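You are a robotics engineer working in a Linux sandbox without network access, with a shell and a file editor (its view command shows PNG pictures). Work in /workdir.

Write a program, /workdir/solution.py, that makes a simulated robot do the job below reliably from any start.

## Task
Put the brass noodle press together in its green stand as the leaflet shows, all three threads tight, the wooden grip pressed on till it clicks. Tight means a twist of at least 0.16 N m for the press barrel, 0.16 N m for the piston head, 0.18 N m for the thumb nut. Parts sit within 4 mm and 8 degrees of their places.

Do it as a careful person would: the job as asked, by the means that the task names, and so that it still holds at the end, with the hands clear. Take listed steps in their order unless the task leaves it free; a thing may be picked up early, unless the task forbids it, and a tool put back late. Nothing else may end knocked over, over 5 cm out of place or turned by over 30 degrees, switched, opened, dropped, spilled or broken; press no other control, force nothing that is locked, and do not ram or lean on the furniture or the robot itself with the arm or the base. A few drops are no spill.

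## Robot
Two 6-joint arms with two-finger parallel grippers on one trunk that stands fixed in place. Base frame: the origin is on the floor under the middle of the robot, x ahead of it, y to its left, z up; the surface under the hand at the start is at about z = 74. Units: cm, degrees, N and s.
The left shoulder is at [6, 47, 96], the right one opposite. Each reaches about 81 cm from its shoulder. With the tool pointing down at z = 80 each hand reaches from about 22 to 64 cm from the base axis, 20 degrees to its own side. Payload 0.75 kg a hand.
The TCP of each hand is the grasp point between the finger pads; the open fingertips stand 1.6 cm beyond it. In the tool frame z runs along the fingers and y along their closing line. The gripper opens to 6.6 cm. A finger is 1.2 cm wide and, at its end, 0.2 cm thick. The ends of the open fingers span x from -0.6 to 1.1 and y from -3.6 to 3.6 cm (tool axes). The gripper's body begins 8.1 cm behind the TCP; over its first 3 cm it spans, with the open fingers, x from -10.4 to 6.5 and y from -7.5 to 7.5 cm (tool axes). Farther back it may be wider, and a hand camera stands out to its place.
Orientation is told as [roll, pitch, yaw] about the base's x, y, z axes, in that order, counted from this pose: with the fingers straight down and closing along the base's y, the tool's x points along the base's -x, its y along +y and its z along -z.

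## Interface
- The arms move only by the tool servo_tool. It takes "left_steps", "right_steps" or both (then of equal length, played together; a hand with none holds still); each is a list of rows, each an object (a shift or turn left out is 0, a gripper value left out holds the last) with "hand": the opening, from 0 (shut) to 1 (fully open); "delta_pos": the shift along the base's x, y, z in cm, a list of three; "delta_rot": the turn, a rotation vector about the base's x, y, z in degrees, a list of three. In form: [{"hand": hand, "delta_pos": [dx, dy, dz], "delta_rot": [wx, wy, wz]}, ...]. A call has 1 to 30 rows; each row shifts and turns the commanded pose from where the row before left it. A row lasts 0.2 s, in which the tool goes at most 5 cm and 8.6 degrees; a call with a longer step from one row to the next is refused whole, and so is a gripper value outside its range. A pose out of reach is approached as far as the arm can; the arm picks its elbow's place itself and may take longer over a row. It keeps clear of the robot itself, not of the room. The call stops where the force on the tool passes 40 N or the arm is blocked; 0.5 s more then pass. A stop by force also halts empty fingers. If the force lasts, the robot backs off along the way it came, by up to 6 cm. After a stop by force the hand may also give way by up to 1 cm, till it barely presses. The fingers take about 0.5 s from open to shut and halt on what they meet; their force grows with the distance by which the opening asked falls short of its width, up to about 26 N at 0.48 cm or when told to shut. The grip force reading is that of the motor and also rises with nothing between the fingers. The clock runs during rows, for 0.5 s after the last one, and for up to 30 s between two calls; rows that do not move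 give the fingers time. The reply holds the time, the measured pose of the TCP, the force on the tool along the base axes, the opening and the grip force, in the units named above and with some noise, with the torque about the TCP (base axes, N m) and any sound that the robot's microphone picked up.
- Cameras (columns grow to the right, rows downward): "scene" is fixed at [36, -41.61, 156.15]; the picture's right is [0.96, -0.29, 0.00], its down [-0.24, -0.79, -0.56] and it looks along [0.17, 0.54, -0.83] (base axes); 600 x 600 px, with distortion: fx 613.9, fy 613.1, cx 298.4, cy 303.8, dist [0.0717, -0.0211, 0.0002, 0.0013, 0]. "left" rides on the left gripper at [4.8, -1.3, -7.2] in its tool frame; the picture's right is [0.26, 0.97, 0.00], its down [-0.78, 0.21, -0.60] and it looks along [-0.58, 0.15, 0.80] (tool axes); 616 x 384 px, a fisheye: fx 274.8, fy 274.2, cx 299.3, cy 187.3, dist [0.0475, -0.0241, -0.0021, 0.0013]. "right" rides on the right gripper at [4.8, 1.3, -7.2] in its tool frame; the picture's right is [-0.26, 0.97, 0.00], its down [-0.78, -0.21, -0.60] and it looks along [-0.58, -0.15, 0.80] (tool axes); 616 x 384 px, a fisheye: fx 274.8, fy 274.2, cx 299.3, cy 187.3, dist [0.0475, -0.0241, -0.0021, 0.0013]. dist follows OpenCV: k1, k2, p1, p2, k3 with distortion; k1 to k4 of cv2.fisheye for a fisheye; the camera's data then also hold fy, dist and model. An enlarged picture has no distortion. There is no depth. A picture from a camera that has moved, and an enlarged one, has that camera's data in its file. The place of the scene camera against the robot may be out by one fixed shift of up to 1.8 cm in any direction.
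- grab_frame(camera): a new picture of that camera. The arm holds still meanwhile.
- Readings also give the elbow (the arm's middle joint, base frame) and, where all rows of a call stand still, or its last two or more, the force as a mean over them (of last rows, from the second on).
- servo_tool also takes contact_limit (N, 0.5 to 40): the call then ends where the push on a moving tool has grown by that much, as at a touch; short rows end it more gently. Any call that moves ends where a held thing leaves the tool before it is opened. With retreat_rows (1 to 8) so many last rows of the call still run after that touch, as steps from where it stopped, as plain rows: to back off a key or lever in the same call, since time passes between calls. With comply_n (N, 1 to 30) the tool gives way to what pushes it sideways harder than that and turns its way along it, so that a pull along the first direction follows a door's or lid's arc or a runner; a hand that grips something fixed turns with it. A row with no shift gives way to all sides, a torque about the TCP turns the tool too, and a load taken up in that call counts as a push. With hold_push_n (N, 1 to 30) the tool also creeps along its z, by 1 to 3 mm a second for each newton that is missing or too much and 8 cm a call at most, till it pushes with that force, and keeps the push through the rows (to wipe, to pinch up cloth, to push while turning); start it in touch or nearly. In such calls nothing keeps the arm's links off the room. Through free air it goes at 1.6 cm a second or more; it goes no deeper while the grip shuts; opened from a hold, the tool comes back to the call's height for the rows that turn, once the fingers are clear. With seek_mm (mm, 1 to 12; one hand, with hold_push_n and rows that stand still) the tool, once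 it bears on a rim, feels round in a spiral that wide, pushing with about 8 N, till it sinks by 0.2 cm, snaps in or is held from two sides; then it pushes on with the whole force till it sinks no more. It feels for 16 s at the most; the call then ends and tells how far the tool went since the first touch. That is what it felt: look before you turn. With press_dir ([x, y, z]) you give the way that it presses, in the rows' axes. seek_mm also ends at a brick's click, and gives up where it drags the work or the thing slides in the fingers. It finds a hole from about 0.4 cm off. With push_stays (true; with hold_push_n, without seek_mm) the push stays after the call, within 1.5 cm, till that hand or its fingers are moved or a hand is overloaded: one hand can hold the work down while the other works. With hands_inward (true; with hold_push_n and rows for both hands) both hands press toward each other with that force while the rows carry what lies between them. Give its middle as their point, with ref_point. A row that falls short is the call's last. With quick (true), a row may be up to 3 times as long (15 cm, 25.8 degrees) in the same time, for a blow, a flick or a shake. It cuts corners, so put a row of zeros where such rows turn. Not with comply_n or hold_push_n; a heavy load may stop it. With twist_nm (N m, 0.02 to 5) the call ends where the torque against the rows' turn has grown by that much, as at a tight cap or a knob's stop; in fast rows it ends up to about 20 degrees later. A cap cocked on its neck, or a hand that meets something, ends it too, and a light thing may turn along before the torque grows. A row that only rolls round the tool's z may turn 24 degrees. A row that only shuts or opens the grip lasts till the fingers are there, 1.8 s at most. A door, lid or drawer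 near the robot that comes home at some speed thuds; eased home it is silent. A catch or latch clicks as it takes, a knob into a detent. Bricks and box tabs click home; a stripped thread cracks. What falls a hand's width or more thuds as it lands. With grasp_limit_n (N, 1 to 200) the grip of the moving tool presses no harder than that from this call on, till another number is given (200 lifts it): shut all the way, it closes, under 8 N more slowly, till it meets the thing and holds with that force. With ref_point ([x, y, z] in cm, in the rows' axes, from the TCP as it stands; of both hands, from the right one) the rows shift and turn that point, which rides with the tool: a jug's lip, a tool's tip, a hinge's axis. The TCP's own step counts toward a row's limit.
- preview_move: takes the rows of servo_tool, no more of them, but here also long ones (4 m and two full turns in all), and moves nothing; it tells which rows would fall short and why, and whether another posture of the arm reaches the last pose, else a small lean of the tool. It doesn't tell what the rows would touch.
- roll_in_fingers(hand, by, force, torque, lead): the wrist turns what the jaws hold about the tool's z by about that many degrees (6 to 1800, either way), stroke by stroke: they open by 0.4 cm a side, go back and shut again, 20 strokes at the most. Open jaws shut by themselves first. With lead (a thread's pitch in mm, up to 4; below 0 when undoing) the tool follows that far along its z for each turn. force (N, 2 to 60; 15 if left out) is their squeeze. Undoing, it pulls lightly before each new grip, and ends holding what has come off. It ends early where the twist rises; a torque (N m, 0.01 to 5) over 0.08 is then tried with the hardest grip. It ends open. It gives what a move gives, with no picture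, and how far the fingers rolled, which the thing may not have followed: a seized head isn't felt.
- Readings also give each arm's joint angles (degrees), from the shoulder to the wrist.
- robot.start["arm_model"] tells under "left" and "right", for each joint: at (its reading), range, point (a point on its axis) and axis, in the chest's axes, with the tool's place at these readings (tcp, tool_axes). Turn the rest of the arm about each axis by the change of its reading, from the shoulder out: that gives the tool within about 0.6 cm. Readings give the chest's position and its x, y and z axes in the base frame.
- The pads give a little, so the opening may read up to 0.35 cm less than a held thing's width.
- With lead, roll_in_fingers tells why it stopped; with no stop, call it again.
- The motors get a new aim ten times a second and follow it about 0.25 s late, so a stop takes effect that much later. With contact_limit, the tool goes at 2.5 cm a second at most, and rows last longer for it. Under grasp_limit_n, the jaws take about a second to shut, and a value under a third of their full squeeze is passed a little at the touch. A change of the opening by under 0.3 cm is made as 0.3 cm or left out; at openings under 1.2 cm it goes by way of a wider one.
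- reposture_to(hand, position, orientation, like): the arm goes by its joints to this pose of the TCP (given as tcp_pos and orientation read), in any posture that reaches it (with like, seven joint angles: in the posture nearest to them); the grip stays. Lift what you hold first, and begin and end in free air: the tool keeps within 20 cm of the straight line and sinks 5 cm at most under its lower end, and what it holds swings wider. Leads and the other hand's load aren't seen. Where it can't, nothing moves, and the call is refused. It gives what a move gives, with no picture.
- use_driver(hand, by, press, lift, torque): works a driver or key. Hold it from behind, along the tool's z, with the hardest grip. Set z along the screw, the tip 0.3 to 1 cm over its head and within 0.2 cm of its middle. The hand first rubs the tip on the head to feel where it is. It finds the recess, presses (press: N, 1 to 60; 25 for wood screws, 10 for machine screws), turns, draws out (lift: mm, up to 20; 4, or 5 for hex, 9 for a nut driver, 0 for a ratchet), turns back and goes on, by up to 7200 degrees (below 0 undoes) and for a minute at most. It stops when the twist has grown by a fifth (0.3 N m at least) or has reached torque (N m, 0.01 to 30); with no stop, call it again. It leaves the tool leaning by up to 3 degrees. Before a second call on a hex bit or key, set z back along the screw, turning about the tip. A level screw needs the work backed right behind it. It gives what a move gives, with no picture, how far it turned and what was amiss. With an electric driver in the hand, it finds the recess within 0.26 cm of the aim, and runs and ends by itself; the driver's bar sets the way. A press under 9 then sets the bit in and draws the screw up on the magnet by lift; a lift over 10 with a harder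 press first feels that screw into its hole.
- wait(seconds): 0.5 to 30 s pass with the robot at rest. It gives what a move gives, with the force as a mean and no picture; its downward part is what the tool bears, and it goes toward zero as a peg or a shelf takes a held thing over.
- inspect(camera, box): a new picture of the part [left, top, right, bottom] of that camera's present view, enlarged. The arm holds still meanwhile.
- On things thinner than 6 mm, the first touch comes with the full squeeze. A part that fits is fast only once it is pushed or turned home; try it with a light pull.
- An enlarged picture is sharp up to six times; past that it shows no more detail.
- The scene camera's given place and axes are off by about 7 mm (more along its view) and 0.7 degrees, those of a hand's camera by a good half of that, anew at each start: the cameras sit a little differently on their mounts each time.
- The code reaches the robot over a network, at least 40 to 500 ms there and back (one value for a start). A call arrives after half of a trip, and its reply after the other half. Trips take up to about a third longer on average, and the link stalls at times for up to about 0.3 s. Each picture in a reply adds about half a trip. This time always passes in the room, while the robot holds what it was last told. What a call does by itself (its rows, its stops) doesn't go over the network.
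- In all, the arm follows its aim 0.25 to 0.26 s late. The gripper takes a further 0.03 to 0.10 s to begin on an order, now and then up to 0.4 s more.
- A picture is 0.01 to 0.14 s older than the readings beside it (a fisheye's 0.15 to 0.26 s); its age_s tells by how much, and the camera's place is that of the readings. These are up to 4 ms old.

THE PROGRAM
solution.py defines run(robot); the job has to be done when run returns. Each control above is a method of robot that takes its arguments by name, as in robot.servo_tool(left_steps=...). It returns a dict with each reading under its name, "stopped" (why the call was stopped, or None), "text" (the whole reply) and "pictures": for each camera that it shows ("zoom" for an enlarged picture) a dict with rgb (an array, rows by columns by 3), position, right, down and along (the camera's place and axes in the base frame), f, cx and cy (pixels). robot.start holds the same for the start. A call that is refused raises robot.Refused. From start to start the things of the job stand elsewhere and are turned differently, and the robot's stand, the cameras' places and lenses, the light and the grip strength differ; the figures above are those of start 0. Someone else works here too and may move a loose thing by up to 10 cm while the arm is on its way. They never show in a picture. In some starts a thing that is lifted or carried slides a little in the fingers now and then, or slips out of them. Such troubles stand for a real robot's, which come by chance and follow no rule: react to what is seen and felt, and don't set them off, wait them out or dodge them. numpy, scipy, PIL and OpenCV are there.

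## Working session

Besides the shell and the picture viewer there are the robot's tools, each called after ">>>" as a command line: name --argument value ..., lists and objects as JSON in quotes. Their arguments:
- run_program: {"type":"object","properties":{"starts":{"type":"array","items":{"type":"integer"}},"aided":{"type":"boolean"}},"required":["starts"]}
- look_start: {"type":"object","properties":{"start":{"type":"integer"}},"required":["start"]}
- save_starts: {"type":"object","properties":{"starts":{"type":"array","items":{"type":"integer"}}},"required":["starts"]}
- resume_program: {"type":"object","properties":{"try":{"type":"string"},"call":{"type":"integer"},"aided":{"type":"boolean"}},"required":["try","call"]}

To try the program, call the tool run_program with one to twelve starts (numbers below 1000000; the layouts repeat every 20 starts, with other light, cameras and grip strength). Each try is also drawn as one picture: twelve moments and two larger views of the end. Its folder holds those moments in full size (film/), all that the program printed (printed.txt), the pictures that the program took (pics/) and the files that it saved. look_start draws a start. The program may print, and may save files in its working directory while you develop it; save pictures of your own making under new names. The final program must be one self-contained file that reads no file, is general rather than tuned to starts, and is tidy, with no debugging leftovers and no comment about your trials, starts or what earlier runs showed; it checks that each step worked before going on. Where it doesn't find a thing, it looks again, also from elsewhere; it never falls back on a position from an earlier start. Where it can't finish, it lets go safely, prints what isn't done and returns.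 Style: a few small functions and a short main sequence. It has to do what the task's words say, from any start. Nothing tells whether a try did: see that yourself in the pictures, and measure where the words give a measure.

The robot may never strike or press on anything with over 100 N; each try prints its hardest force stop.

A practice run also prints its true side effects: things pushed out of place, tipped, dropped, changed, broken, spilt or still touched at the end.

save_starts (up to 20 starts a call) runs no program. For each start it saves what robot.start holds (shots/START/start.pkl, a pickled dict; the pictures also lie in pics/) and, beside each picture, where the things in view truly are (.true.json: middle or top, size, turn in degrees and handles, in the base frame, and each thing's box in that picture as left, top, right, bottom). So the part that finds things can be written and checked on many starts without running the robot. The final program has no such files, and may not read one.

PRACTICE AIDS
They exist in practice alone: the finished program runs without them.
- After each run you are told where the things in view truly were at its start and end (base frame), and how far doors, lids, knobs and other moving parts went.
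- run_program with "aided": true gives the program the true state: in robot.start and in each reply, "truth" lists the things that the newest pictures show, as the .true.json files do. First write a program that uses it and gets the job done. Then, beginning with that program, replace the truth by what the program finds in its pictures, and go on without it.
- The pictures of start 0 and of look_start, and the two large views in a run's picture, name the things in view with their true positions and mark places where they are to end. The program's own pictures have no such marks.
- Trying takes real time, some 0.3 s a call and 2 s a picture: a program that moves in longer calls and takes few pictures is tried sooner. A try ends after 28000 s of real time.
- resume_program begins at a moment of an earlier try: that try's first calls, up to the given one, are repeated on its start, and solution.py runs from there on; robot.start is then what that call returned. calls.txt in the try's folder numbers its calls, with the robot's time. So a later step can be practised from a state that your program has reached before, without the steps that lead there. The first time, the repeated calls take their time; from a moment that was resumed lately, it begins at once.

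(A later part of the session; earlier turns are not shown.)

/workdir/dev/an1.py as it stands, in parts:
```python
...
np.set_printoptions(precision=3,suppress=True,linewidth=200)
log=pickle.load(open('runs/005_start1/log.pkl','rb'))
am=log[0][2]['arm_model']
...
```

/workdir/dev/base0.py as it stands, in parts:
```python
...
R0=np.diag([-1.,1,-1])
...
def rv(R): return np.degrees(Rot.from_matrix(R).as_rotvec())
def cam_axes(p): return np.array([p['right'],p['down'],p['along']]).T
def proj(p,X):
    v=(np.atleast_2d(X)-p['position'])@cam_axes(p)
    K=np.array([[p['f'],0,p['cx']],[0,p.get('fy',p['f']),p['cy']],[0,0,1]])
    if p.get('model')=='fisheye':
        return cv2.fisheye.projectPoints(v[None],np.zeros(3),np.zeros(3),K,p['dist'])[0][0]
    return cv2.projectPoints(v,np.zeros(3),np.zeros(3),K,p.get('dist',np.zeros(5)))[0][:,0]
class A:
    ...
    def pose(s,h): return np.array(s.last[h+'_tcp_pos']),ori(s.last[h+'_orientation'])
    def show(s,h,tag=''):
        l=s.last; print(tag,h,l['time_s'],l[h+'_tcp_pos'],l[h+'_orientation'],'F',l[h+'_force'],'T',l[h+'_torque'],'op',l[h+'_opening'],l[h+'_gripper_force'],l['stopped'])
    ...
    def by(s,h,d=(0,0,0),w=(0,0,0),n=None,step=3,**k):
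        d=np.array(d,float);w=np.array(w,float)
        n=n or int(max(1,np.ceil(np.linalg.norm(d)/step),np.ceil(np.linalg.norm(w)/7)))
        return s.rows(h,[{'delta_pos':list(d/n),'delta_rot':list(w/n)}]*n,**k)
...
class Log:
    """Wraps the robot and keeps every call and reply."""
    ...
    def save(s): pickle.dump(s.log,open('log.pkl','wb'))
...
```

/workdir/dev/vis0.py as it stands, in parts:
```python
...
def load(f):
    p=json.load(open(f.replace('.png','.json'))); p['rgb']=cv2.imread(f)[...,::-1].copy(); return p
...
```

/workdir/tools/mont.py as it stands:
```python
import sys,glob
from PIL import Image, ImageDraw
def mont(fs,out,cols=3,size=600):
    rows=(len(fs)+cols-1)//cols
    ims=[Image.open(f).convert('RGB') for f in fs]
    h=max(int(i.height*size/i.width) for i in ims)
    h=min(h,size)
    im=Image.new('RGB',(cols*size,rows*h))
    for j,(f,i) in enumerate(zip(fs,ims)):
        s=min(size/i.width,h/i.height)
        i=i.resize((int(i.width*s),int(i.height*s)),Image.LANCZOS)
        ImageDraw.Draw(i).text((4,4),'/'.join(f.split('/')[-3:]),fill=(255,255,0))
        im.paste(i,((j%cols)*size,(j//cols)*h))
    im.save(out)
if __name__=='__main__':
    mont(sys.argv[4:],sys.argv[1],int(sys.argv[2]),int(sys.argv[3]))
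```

View /tmp/m0.png

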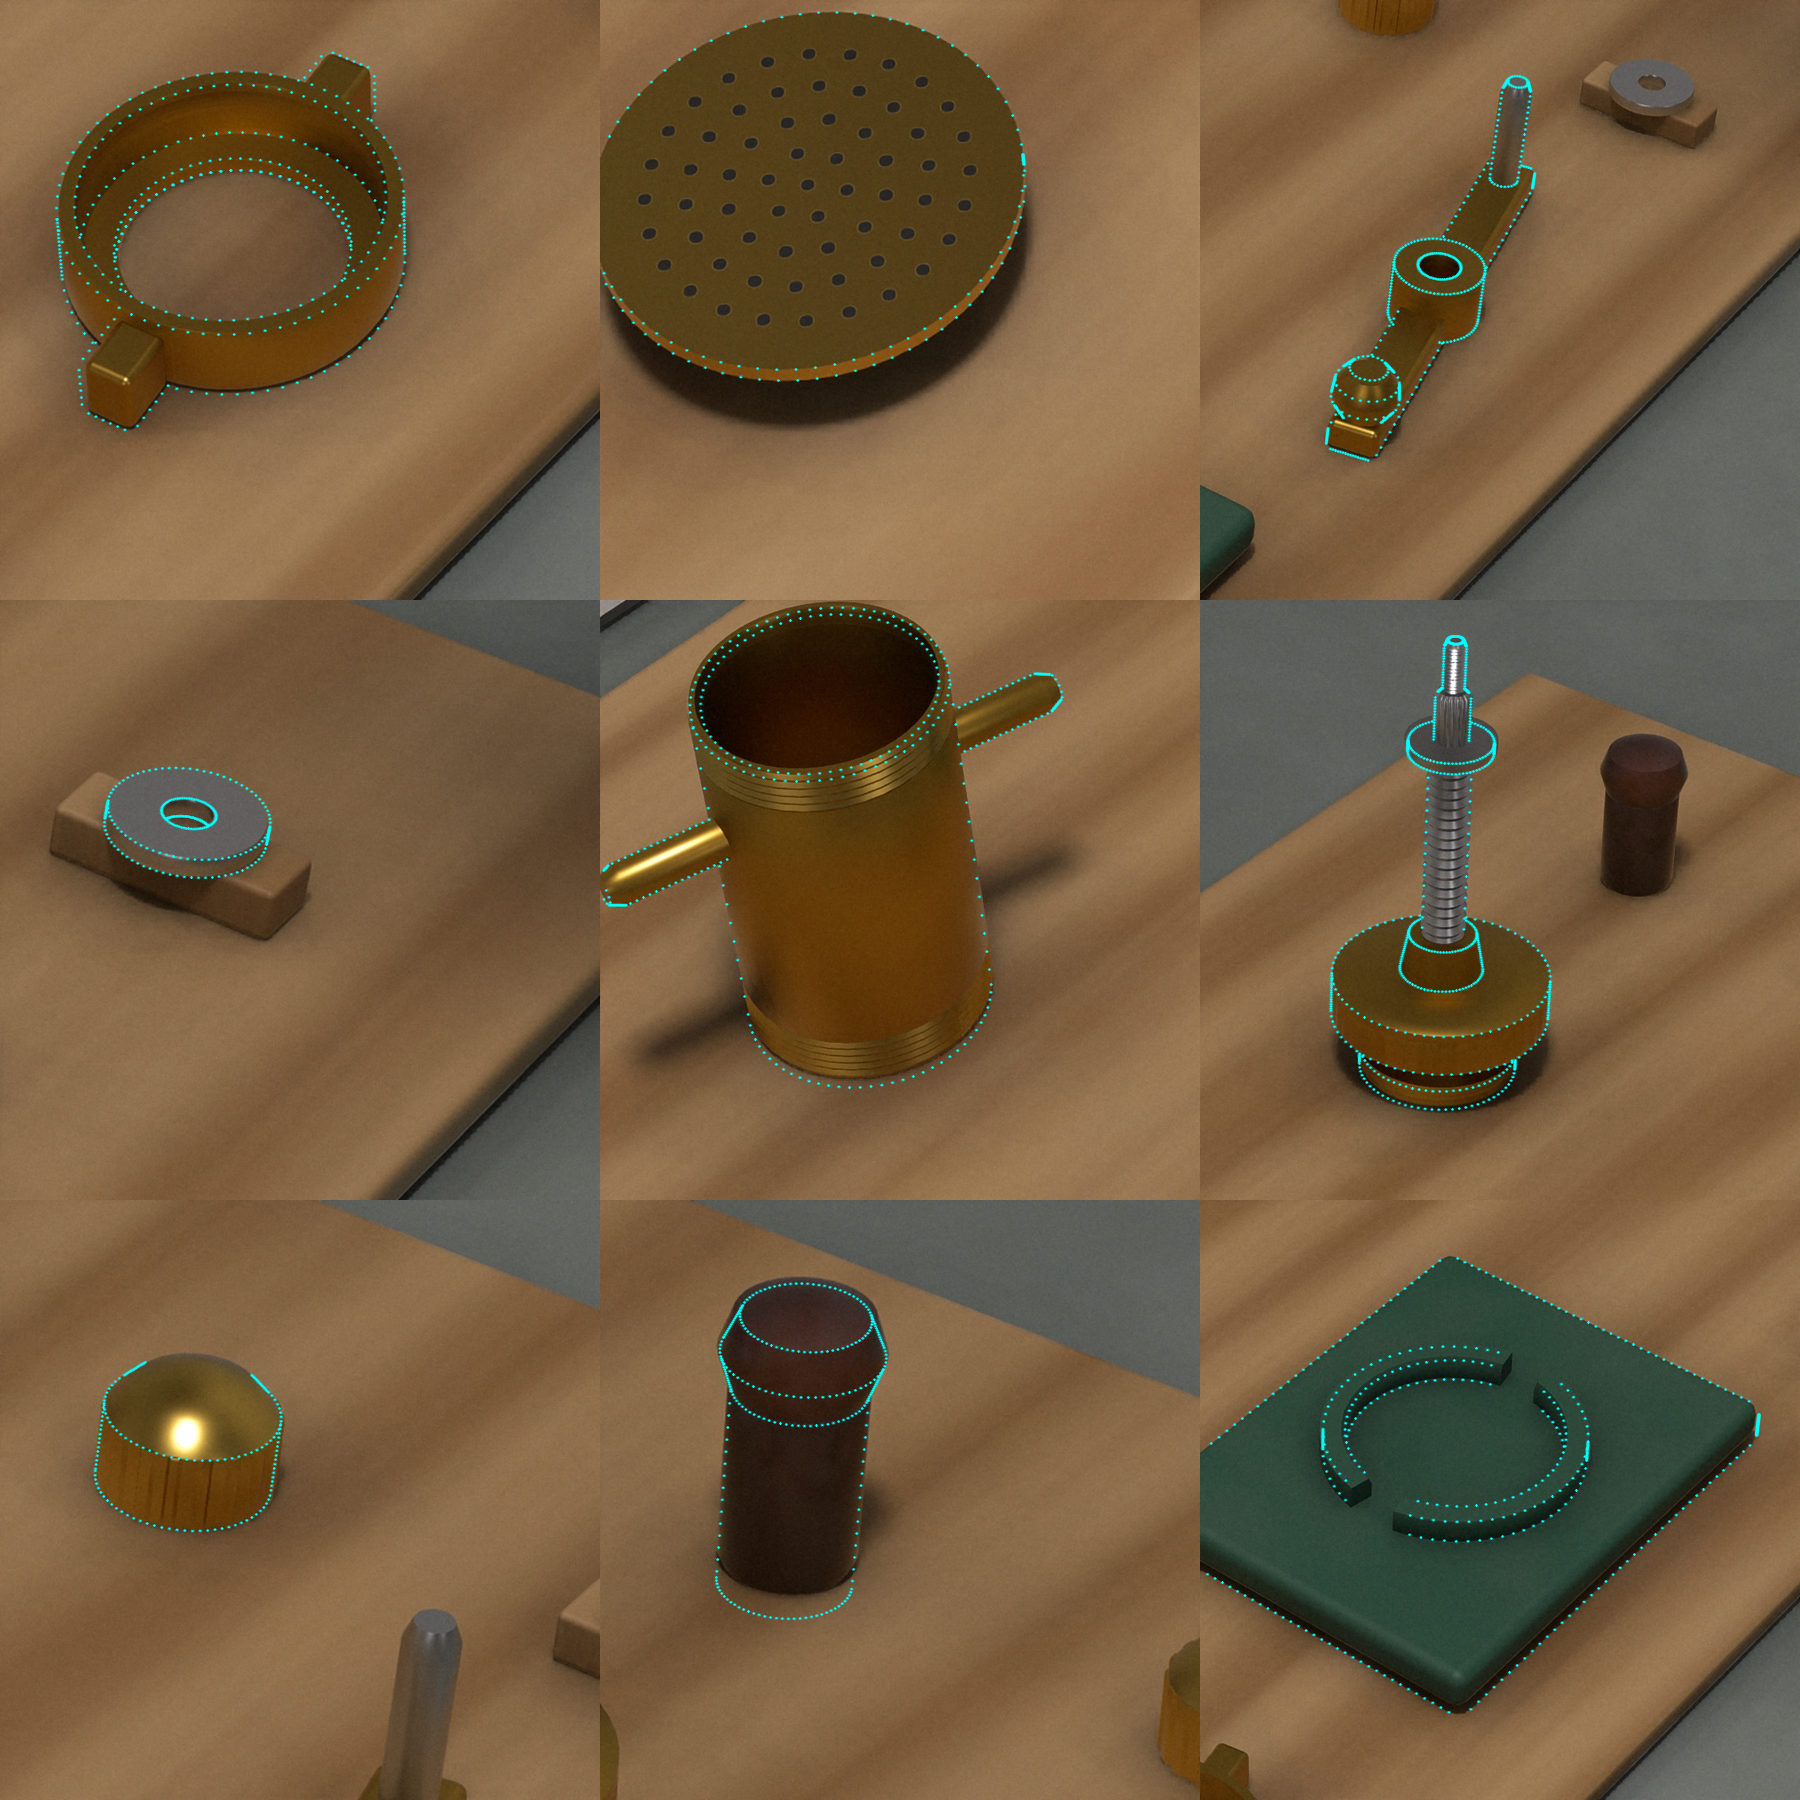

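```bash
cd /workdir; cat > dev/an2.py <<'EOF'
import sys,glob; sys.path.insert(0,'dev')
from base0 import *
np.set_printoptions(precision=1,suppress=True,linewidth=200)
log=pickle.load(open('runs/005_start1/log.pkl','rb'))
zs=sorted(glob.glob('runs/005_start1/pics/*zoom.json'))
ins=[k for n,k,o in log if n=='inspect']
for k,z in zip(ins,zs):
    p=json.load(open(z)); c=json.load(open(f"runs/005_start1/pics/000_{k['camera']}.json")); H,W=cv2.imread(z.replace('json','png')).shape[:2]
    b=np.array(k['box']); K=np.array([[c['f'],0,c['cx']],[0,c['fy'],c['cy']],[0,0,1]])
    pts=np.array([[b[0],b[1]],[b[2],b[3]],[b[0],b[3]],[b[2],b[1]],[(b[0]+b[2])/2,(b[1]+b[3])/2]])
    n=cv2.fisheye.undistortPoints(pts[None],K,np.array(c['dist']))[0]
    s=p['f']/c['f']
    print(b,(W,H),round(s,2),'lin',np.array([c['cx']-p['cx']/s,c['cy']-p['cy']/s,c['cx']+(W-p['cx'])/s,c['cy']+(H-p['cy'])/s]),'corners in zoom',(n*p['f']+[p['cx'],p['cy']]).round().astype(int).tolist())
EOF
python3 dev/an2.py
```

```text
[162.6   7.9 375.8 221.1] (616, 616) 2.33 lin [125.8 -40.3 390.2 224.1] corners in zoom [[1, 0], [587, 611], [59, 616], [615, 35], [332, 356]]
[197.6   0.  418.6 205. ] (616, 616) 2.24 lin [174.4 -58.5 449.2 216.3] corners in zoom [[0, 34], [563, 593], [42, 592], [616, 23], [300, 355]]
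[247.7 128.3 367.7 248.3] (616, 616) 4.96 lin [246.1 126.2 370.3 250.5] corners in zoom [[2, 2], [615, 616], [1, 614], [614, 0], [306, 308]]
[257.7 136.2 369.3 247.8] (616, 616) 5.34 lin [256.6 134.6 372.1 250.1] corners in zoom [[2, 3], [614, 616], [1, 612], [612, 0], [303, 306]]
[258.6 115.6 385.7 242.7] (616, 616) 4.61 lin [257.1 111.8 390.6 245.2] corners in zoom [[2, 8], [610, 616], [3, 610], [614, 0], [300, 311]]
[235.6  75.7 425.4 265.5] (616, 616) 2.91 lin [230.4  61.2 442.4 273.2] corners in zoom [[2, 19], [601, 616], [7, 603], [613, 0], [291, 318]]
[210.5  39.5 424.7 253.6] (616, 616) 2.48 lin [198.7  11.9 447.2 260.4] corners in zoom [[0, 18], [587, 614], [18, 608], [616, 2], [295, 333]]
[291.9 173.3 365.3 246.8] (616, 616) 8.14 lin [291.8 173.1 367.5 248.8] corners in zoom [[1, 1], [616, 616], [0, 607], [608, -1], [301, 302]]
[260.2  53.8 357.3 150.8] (616, 616) 5.65 lin [255.3  41.4 364.4 150.5] corners in zoom [[10, 6], [582, 614], [25, 615], [606, -1], [303, 329]]
[194.4  45.6 456.4 307.6] (616, 616) 1.94 lin [177.1  13.5 494.2 330.6] corners in zoom [[5, 23], [600, 616], [11, 598], [611, 0], [288, 317]]
[300.7 216.2 382.9 298.3] (616, 616) 6.75 lin [299.6 216.4 390.9 307.7] corners in zoom [[8, 0], [608, 616], [8, 592], [579, 5], [292, 289]]
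[249.   54.9 372.3 178.2] (616, 616) 4.51 lin [243.8  41.5 380.5 178.2] corners in zoom [[4, 8], [586, 615], [21, 615], [611, 0], [302, 331]]
[124.3 111.9 223.1 210.8] (616, 616) 4.86 lin [ 94.3  93.1 221.2 220. ] corners in zoom [[0, 28], [616, 574], [25, 588], [608, 74], [343, 323]]
[208.8  34.9 409.4 235.4] (616, 616) 2.66 lin [195.8   7.9 427.8 239.8] corners in zoom [[0, 12], [585, 612], [24, 610], [616, 3], [301, 336]]
[266.4  92.3 352.3 178.3] (616, 616) 6.78 lin [264.5  87.5 355.3 178.3] corners in zoom [[3, 5], [600, 615], [11, 616], [613, 0], [305, 320]]
[283.8 130.4 357.3 203.8] (616, 616) 8.18 lin [283.6 128.8 358.9 204.1] corners in zoom [[1, 6], [610, 616], [2, 614], [616, 0], [303, 313]]
[303.6 165.4 355.6 217.4] (616, 616) 8.36 lin [293.2 154.7 366.9 228.3] corners in zoom [[87, 89], [529, 529], [87, 526], [529, 86], [305, 307]]
```

```bash
cd /workdir; cat >> dev/base0.py <<'EOF'
def tool(tilt,az): return Rot.from_euler('yz',[-tilt,az],degrees=True).as_matrix()@R0
def zoom(robot,cam,p,X,rad):
    """p: camera data with its present place"""
    u=proj(p,X)[0]; d=np.linalg.norm(np.array(X)-p['position']); hw=rad/d*p['f']
    H,W=p['rgb'].shape[:2]
    return robot.inspect(camera=cam,box=[max(0,u[0]-hw),max(0,u[1]-hw),min(W,u[0]+hw),min(H,u[1]+hw)])
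class B(A):
    def __init__(s,robot):
        A.__init__(s,robot); s.cmd={h:s.pose(h) for h in('left','right')}
        s.mount={}
        for h in s.cmd:
            p,R=s.pose(h); c=robot.start['pictures'][h]; s.mount[h]=(R.T@(c['position']-p),R.T@cam_axes(c))
    def go(s,h,p,R,**k):
        p0,R1=s.cmd[h]; s.cmd[h]=(np.array(p,float),R); return s.by(h,np.array(p)-p0,rv(R@R1.T),**k)
    def cam(s,h):
        p,R=s.pose(h); c=dict(s.r.start['pictures'][h]); c['position']=p+R@s.mount[h][0]; c['right'],c['down'],c['along']=(R@s.mount[h][1]).T; return c
    def zoom(s,h,X,rad): return zoom(s.r,h,s.cam(h) if h!='scene' else s.r.start['pictures'][h],X,rad)
EOF
cat > dev/e3.py <<'EOF'
def run(robot):
    robot=Log(robot)
    try: go(robot)
    finally: robot.save()
def go(robot):
    a=B(robot); S=np.array([51.1,4,76.5])
    a.go('left',[27,30,95],tool(0,-40)); a.go('right',[27,-30,95],tool(0,40))
    robot.grab_frame(camera='scene')
    T={t['name']:t for t in robot.start['truth']}
    for n in ['lugged ring','noodle disc','press crank','steel washer','press barrel','piston head','thumb nut','crank grip','press stand']:
        a.zoom('scene',T[n]['centre'],max(T[n]['size'])*.5+2.5)
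    for h,az0,tl in(('left',-43.6,(20,35,50)),('right',48.5,(40,50,60))):
        a.zoom(h,a.pose(h)[0]+a.pose(h)[1][:,2]*1.0,6)
        for tilt,back,up in((tl[0],0,6),(tl[1],3,8),(tl[2],12,8),(tl[0],4,14)):
            for da in(0,-35,35,0):
                az=az0+da; R=tool(tilt,az); u=np.array([np.cos(np.radians(az0)),np.sin(np.radians(az0)),0])
                ua=np.array([np.cos(np.radians(az)),np.sin(np.radians(az)),0])
                p=S-ua*(back+2)+[0,0,up]
                a.go(h,p,R); a.by(h,n=2); a.show(h); a.zoom(h,S,9)
        s=1 if h=='left' else -1
        a.go(h,[27,30*s,95],tool(0,-40*s))
EOF
cat dev/base0.py dev/e3.py > solution.py
```

```text
(no output)
```

>>> run_program --starts '[3,5,6]' --aided true

```text
start 3: the program ran to its end; ended at 105 s after 112 calls; force stops 0; side effects: none; picture: runs/006_start3/film.png
truly, at the start (base frame, cm): lugged ring middle [48.1, 20.0, 75.6], turned -80.0 degrees; noodle disc middle [48.1, 31.0, 76.0], turned -90.0 degrees; press crank middle [47.1, -13.2, 76.7], turned -78.0 degrees; steel washer middle [47.1, -24.0, 75.8], turned -90.0 degrees; press barrel middle [61.1, 24.0, 79.1], turned -105.0 degrees; piston head middle [62.1, -13.0, 81.3], turned -90.0 degrees; thumb nut middle [55.1, -24.0, 75.8], turned -90.0 degrees; crank grip middle [63.1, -24.0, 77.1], turned -90.0 degrees; press stand middle [51.1, 4.0, 75.9], turned -90.0 degrees; press board middle [57.1, 4.0, 74.9], turned -90.0 degrees
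truly, at the end (base frame, cm): lugged ring middle [48.1, 20.0, 75.6], turned -80.0 degrees; noodle disc middle [48.1, 31.0, 76.0], turned -90.0 degrees; press crank middle [47.1, -13.2, 76.7], turned -78.0 degrees; steel washer middle [47.1, -24.0, 75.8], turned -90.0 degrees; press barrel middle [61.1, 24.0, 79.1], turned -105.0 degrees; piston head middle [62.1, -13.0, 81.3], turned -90.0 degrees; thumb nut middle [55.1, -24.0, 75.8], turned -90.0 degrees; crank grip middle [63.1, -24.0, 77.1], turned -90.0 degrees; press stand middle [51.1, 4.0, 75.9], turned -90.0 degrees; press board middle [57.1, 4.0, 74.9], turned -90.0 degrees; yellow napkin middle [52.6, 56.5, 75.6], its own corners [[56.7, 60.0, 74.1], [61.0, 49.7, 75.0], [53.3, 43.6, 74.1], [39.4, 67.2, 74.1]], 34% lying open
is posture; short by 0.5 cm and 6.0 degrees)
 right 80.0 [47.61, -0.29, 82.89] [1.1, -48.4, 47.7] F [4.1, 3.6, -5.2] T [0.13, 0.01, -0.12] op 6.6 0.1 None
   >> 85 servo_tool right hand out of reach, approached as far as the arm can: row 1 (row 1: the arm can't take that pose from this posture; short by 0.5 cm and 6.0 degrees)
 right 82.1 [47.66, -0.24, 83.0] [1.2, -48.7, 47.4] F [6.6, 3.9, -5.0] T [-0.14, 0.08, 0.08] op 6.6 0.1 None
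   >> 88 servo_tool right hand out of reach, approached as far as the arm can: row 1 (row 1: the arm can't take that pose from this posture; short by 2.4 cm and 3.0 degrees)
 right 84.4 [47.33, -0.56, 83.06] [1.0, -49.1, 47.4] F [10.6, 7.9, -6.3] T [-0.15, 0.11, 0.06] op 6.6 0.1 None
   >> 91 servo_tool right hand out of reach, approached as far as the arm can: row 1 (row 1: the arm can't take that pose from this posture; short by 1.5 cm and 7.0 degrees)
 right 86.5 [47.3, -0.56, 83.09] [1.0, -49.1, 47.4] F [9.4, 6.7, -5.6] T [-0.13, 0.13, 0.04] op 6.6 0.1 None
   >> 94 servo_tool right hand out of reach, approached as far as the arm can: row 1 (row 1: the arm can't take that pose from this posture; short by 1.5 cm and 7.0 degrees)
 right 88.6 [47.29, -0.54, 83.13] [1.0, -49.2, 47.4] F [10.1, 7.6, -6.1] T [-0.15, 0.06, 0.12] op 6.6 0.0 None
   >> 97 servo_tool right hand out of reach, approached as far as the arm can: row 1 (row 1: the arm can't take that pose from this posture; short by 1.7 cm and 7.0 degrees)
 right 90.7 [47.26, -0.54, 83.15] [1.0, -49.2, 47.4] F [8.1, 6.2, -5.6] T [-0.16, 0.0, 0.09] op 6.6 0.1 None
   >> 100 servo_tool right hand out of reach, approached as far as the arm can: row 4 (row 4: joint 2 at its end (1 is at the shoulder); short by 0.5 cm and 1.0 degrees)
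 right 93.8 [52.46, 5.43, 90.25] [0.9, -31.8, 46.9] F [-0.3, -0.1, 3.1] T [0.18, 0.01, -0.1] op 6.6 0.1 None
   >> 103 servo_tool right hand out of reach, approached as far as the arm can: row 2 (row 2: joint 2 at its end (1 is at the shoulder); short by 0.7 cm and 6.0 degrees)
 right 96.1 [51.75, 5.78, 89.84] [0.5, -31.2, 41.8] F [-4.6, -4.8, 1.5] T [0.02, -0.1, 0.04] op 6.6 0.1 None
   >> 106 servo_tool right hand out of reach, approached as far as the arm can: row 3 (row 3: the arm is stretched; short by 0.7 cm and 7.0 degrees)
 right 98.5 [52.64, 4.78, 88.27] [1.1, -30.2, 55.2] F [7.5, 7.7, -3.5] T [-0.16, 0.1, -0.1] op 6.6 0.1 None
 right 101.4 [49.56, 5.89, 89.26] [-0.7, -30.8, 24.2] F [-3.0, -5.1, 1.6] T [0.05, -0.1, 0.03] op 6.6 0.0 None

start 5: the program ran to its end; ended at 94 s after 112 calls; force stops 0; side effects: none; picture: runs/006_start5/film.png
truly, at the start (base frame, cm): lugged ring middle [48.1, 20.0, 75.6], turned -80.0 degrees; noodle disc middle [48.1, 31.0, 76.0], turned -90.0 degrees; press crank middle [47.1, -13.2, 76.7], turned -78.0 degrees; steel washer middle [47.1, -24.0, 75.8], turned -90.0 degrees; press barrel middle [61.1, 24.0, 79.1], turned -105.0 degrees; piston head middle [62.1, -13.0, 81.3], turned -90.0 degrees; thumb nut middle [55.1, -24.0, 75.8], turned -90.0 degrees; crank grip middle [63.1, -24.0, 77.1], turned -90.0 degrees; press stand middle [51.1, 4.0, 75.9], turned -90.0 degrees; press board middle [57.1, 4.0, 74.9], turned -90.0 degrees; yellow napkin middle [52.6, 56.5, 75.6], its own corners [[56.7, 60.0, 74.1], [61.0, 49.7, 75.0], [53.3, 43.6, 74.1], [39.4, 67.2, 74.1]], 34% lying open
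truly, at the end (base frame, cm): lugged ring middle [48.1, 20.0, 75.6], turned -80.0 degrees; noodle disc middle [48.1, 31.0, 76.0], turned -90.0 degrees; press crank middle [47.1, -13.2, 76.7], turned -78.0 degrees; steel washer middle [47.1, -24.0, 75.8], turned -90.0 degrees; press barrel middle [61.1, 24.0, 79.1], turned -105.0 degrees; piston head middle [62.1, -13.0, 81.3], turned -90.0 degrees; thumb nut middle [55.1, -24.0, 75.8], turned -90.0 degrees; crank grip middle [63.1, -24.0, 77.1], turned -90.0 degrees; press stand middle [51.1, 4.0, 75.9], turned -90.0 degrees; press board middle [57.1, 4.0, 74.9], turned -90.0 degrees; yellow napkin middle [52.6, 56.5, 75.6], its own corners [[56.7, 60.0, 74.1], [61.0, 49.7, 75.0], [53.3, 43.6, 74.1], [39.4, 67.2, 74.1]], 34% lying open
the arm can't take that pose from this posture; short by 0.5 cm and 6.0 degrees)
 right 71.8 [47.42, 0.05, 83.1] [1.5, -48.5, 48.4] F [7.6, 6.1, -5.4] T [-0.07, 0.12, 0.01] op 6.6 0.1 None
   >> 85 servo_tool right hand out of reach, approached as far as the arm can: row 1 (row 1: the arm can't take that pose from this posture; short by 0.5 cm and 6.0 degrees)
 right 73.8 [47.76, -0.11, 83.24] [1.2, -48.9, 47.7] F [9.4, 7.6, -4.7] T [-0.14, 0.05, 0.08] op 6.6 0.1 None
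   >> 88 servo_tool right hand out of reach, approached as far as the arm can: row 1 (row 1: the arm can't take that pose from this posture; short by 2.4 cm and 3.0 degrees)
 right 75.8 [47.35, -0.44, 83.28] [1.1, -49.6, 47.4] F [9.4, 6.2, -6.2] T [-0.12, 0.13, 0.04] op 6.6 0.1 None
   >> 91 servo_tool right hand out of reach, approached as far as the arm can: row 1 (row 1: the arm can't take that pose from this posture; short by 1.6 cm and 7.0 degrees)
 right 77.7 [47.32, -0.44, 83.29] [1.1, -49.6, 47.4] F [8.1, 5.7, -5.9] T [-0.11, 0.1, 0.07] op 6.6 0.0 None
   >> 94 servo_tool right hand out of reach, approached as far as the arm can: row 1 (row 1: the arm can't take that pose from this posture; short by 1.6 cm and 7.0 degrees)
 right 79.6 [47.31, -0.47, 83.32] [1.1, -49.6, 47.4] F [8.6, 5.8, -5.8] T [-0.09, 0.11, 0.08] op 6.6 0.0 None
   >> 97 servo_tool right hand out of reach, approached as far as the arm can: row 1 (row 1: the arm can't take that pose from this posture; short by 1.7 cm and 7.0 degrees)
 right 81.5 [47.29, -0.46, 83.34] [1.1, -49.6, 47.4] F [8.2, 5.8, -5.8] T [-0.08, 0.1, 0.06] op 6.6 0.1 None
   >> 100 servo_tool right hand out of reach, approached as far as the arm can: row 4 (row 4: the arm is stretched; short by 0.6 cm and 1.0 degrees)
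 right 84.2 [52.12, 5.52, 89.82] [0.9, -31.2, 47.6] F [-5.2, -6.5, 2.3] T [-0.09, 0.1, 0.12] op 6.6 0.0 None
   >> 103 servo_tool right hand out of reach, approached as far as the arm can: row 1 (row 1: the arm is stretched; short by 0.3 cm and 3.0 degrees)
 right 86.0 [52.18, 5.65, 90.98] [0.7, -32.3, 44.6] F [-10.4, -14.0, 5.1] T [0.09, -0.06, 0.14] op 6.6 0.1 None
   >> 106 servo_tool right hand out of reach, approached as far as the arm can: row 3 (row 3: the arm is stretched; short by 0.7 cm and 7.0 degrees)
 right 88.3 [52.98, 4.57, 90.82] [0.8, -32.4, 57.6] F [-11.8, -11.5, 4.8] T [0.01, -0.06, -0.14] op 6.6 0.0 None
 right 91.0 [49.53, 6.02, 89.62] [-0.1, -31.4, 23.6] F [-7.7, -13.5, -0.1] T [0.14, 0.03, 0.06] op 6.6 0.1 None

start 6: the program ran to its end; ended at 118 s after 112 calls; force stops 0; side effects: none; picture: runs/006_start6/film.png
truly, at the start (base frame, cm): lugged ring middle [48.1, 20.0, 75.6], turned -80.0 degrees; noodle disc middle [48.1, 31.0, 76.0], turned -90.0 degrees; press crank middle [47.1, -13.2, 76.7], turned -78.0 degrees; steel washer middle [47.1, -24.0, 75.8], turned -90.0 degrees; press barrel middle [61.1, 24.0, 79.1], turned -105.0 degrees; piston head middle [62.1, -13.0, 81.3], turned -90.0 degrees; thumb nut middle [55.1, -24.0, 75.8], turned -90.0 degrees; crank grip middle [63.1, -24.0, 77.1], turned -90.0 degrees; press stand middle [51.1, 4.0, 75.9], turned -90.0 degrees; press board middle [57.1, 4.0, 74.9], turned -90.0 degrees
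truly, at the end (base frame, cm): lugged ring middle [48.1, 20.0, 75.6], turned -80.0 degrees; noodle disc middle [48.1, 31.0, 76.0], turned -90.0 degrees; press crank middle [47.1, -13.2, 76.7], turned -78.0 degrees; steel washer middle [47.1, -24.0, 75.8], turned -90.0 degrees; press barrel middle [61.1, 24.0, 79.1], turned -105.0 degrees; piston head middle [62.1, -13.0, 81.3], turned -90.0 degrees; thumb nut middle [55.1, -24.0, 75.8], turned -90.0 degrees; crank grip middle [63.1, -24.0, 77.1], turned -90.0 degrees; press stand middle [51.1, 4.0, 75.9], turned -90.0 degrees; press board middle [57.1, 4.0, 74.9], turned -90.0 degrees; yellow napkin middle [52.6, 56.5, 75.6], its own corners [[56.7, 60.0, 74.1], [61.0, 49.7, 75.0], [53.3, 43.6, 74.1], [39.4, 67.2, 74.1]], 34% lying open
right hand out of reach, approached as far as the arm can: row 1 (row 1: the arm can't take that pose from this posture; short by 0.5 cm and 6.0 degrees)
 right 89.0 [47.66, -0.29, 82.68] [-0.5, -48.3, 48.9] F [2.8, 5.8, -3.9] T [0.01, 0.07, -0.08] op 6.59 0.1 None
   >> 85 servo_tool right hand out of reach, approached as far as the arm can: row 1 (row 1: the arm can't take that pose from this posture; short by 0.6 cm and 6.0 degrees)
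 right 91.6 [47.76, -0.37, 82.72] [-0.5, -48.4, 48.3] F [5.8, 4.7, -5.5] T [0.09, -0.13, 0.02] op 6.59 0.0 None
   >> 88 servo_tool right hand out of reach, approached as far as the arm can: row 1 (row 1: the arm can't take that pose from this posture; short by 2.6 cm and 3.0 degrees)
 right 94.2 [47.52, -0.68, 82.8] [-0.7, -48.9, 48.5] F [8.0, 10.6, -6.1] T [-0.16, 0.1, -0.01] op 6.59 0.1 None
   >> 91 servo_tool right hand out of reach, approached as far as the arm can: row 1 (row 1: the arm can't take that pose from this posture; short by 1.5 cm and 7.0 degrees)
 right 96.6 [47.54, -0.7, 82.84] [-0.1, -48.9, 47.7] F [5.3, 7.4, -6.0] T [0.06, -0.08, 0.04] op 6.59 0.1 None
   >> 94 servo_tool right hand out of reach, approached as far as the arm can: row 1 (row 1: the arm can't take that pose from this posture; short by 1.5 cm and 7.0 degrees)
 right 99.1 [47.54, -0.73, 82.88] [-0.6, -49.0, 48.2] F [5.5, 7.9, -5.5] T [-0.11, 0.03, -0.03] op 6.59 0.1 None
   >> 97 servo_tool right hand out of reach, approached as far as the arm can: row 1 (row 1: the arm can't take that pose from this posture; short by 1.7 cm and 7.0 degrees)
 right 101.5 [47.55, -0.75, 82.91] [-0.6, -49.0, 48.1] F [6.0, 8.1, -5.2] T [-0.1, 0.01, 0.0] op 6.59 0.0 None
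   >> 100 servo_tool right hand out of reach, approached as far as the arm can: row 1 (row 1: the arm can't take that pose from this posture; short by 2.4 cm and 5.0 degrees)
 right 103.9 [47.56, -0.75, 82.97] [-0.6, -49.1, 48.1] F [3.3, 3.3, -3.9] T [0.04, -0.06, 0.03] op 6.59 0.0 None
 right 107.6 [45.76, 2.41, 83.9] [-2.8, -50.2, 14.5] F [-5.0, -12.7, 3.5] T [-0.03, -0.07, 0.24] op 6.59 0.1 None
   >> 106 servo_tool right hand out of reach, approached as far as the arm can: row 6 (row 6: the arm can't take that pose from this posture; short by 0.6 cm and 6.0 degrees)
 right 111.0 [47.89, 0.45, 82.73] [-0.8, -49.3, 47.1] F [2.9, 6.7, -7.2] T [-0.02, 0.05, -0.11] op 6.59 0.1 None
 right 114.4 [44.96, 1.77, 84.04] [-2.8, -50.2, 14.1] F [-6.2, -12.3, 2.8] T [-0.07, -0.06, 0.25] op 6.59 0.1 None
```

```bash
cd /workdir; ls runs; grep '>>' runs/006_start3/printed.txt | cut -c1-200; python3 tools/mont.py /tmp/m0.png 8 250 runs/006_start5/pics/00[1-9]_scene.png runs/006_start5/pics/*zoom.png
```

```text
002_start8
003_start8
003_start9
004_start1
005_start1
006_start3
006_start5
006_start6
   >> 38 servo_tool left hand out of reach, approached as far as the arm can: row 2 (row 2: the arm can't take that pose from this posture; short by 1.4 cm and 2.0 degrees)
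   >> 44 servo_tool left hand out of reach, approached as far as the arm can: row 6 (row 6: the arm can't take that pose from this posture; short by 0.5 cm and 2.0 degrees)
   >> 47 servo_tool left hand out of reach, approached as far as the arm can: row 1 (row 1: the arm can't take that pose from this posture; short by 1.2 cm and 5.0 degrees)
   >> 53 servo_tool left hand out of reach, approached as far as the arm can: row 2 (row 2: the arm is stretched; short by 0.8 cm and 7.0 degrees)
   >> 56 servo_tool left hand out of reach, approached as far as the arm can: row 5 (row 5: the arm is stretched; short by 0.4 cm and 4.0 degrees)
   >> 79 servo_tool right hand out of reach, approached as far as the arm can: row 1 (row 1: the arm can't take that pose from this posture; short by 0.5 cm and 6.0 degrees)
   >> 82 servo_tool right hand out of reach, approached as far as the arm can: row 1 (row 1: the arm can't take that pose from this posture; short by 0.5 cm and 6.0 degrees)
   >> 85 servo_tool right hand out of reach, approached as far as the arm can: row 1 (row 1: the arm can't take that pose from this posture; short by 0.5 cm and 6.0 degrees)
   >> 88 servo_tool right hand out of reach, approached as far as the arm can: row 1 (row 1: the arm can't take that pose from this posture; short by 2.4 cm and 3.0 degrees)
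   >> 91 servo_tool right hand out of reach, approached as far as the arm can: row 1 (row 1: the arm can't take that pose from this posture; short by 1.5 cm and 7.0 degrees)
   >> 94 servo_tool right hand out of reach, approached as far as the arm can: row 1 (row 1: the arm can't take that pose from this posture; short by 1.5 cm and 7.0 degrees)
   >> 97 servo_tool right hand out of reach, approached as far as the arm can: row 1 (row 1: the arm can't take that pose from this posture; short by 1.7 cm and 7.0 degrees)
   >> 100 servo_tool right hand out of reach, approached as far as the arm can: row 4 (row 4: joint 2 at its end (1 is at the shoulder); short by 0.5 cm and 1.0 degrees)
   >> 103 servo_tool right hand out of reach, approached as far as the arm can: row 2 (row 2: joint 2 at its end (1 is at the shoulder); short by 0.7 cm and 6.0 degrees)
   >> 106 servo_tool right hand out of reach, approached as far as the arm can: row 3 (row 3: the arm is stretched; short by 0.7 cm and 7.0 degrees)
```

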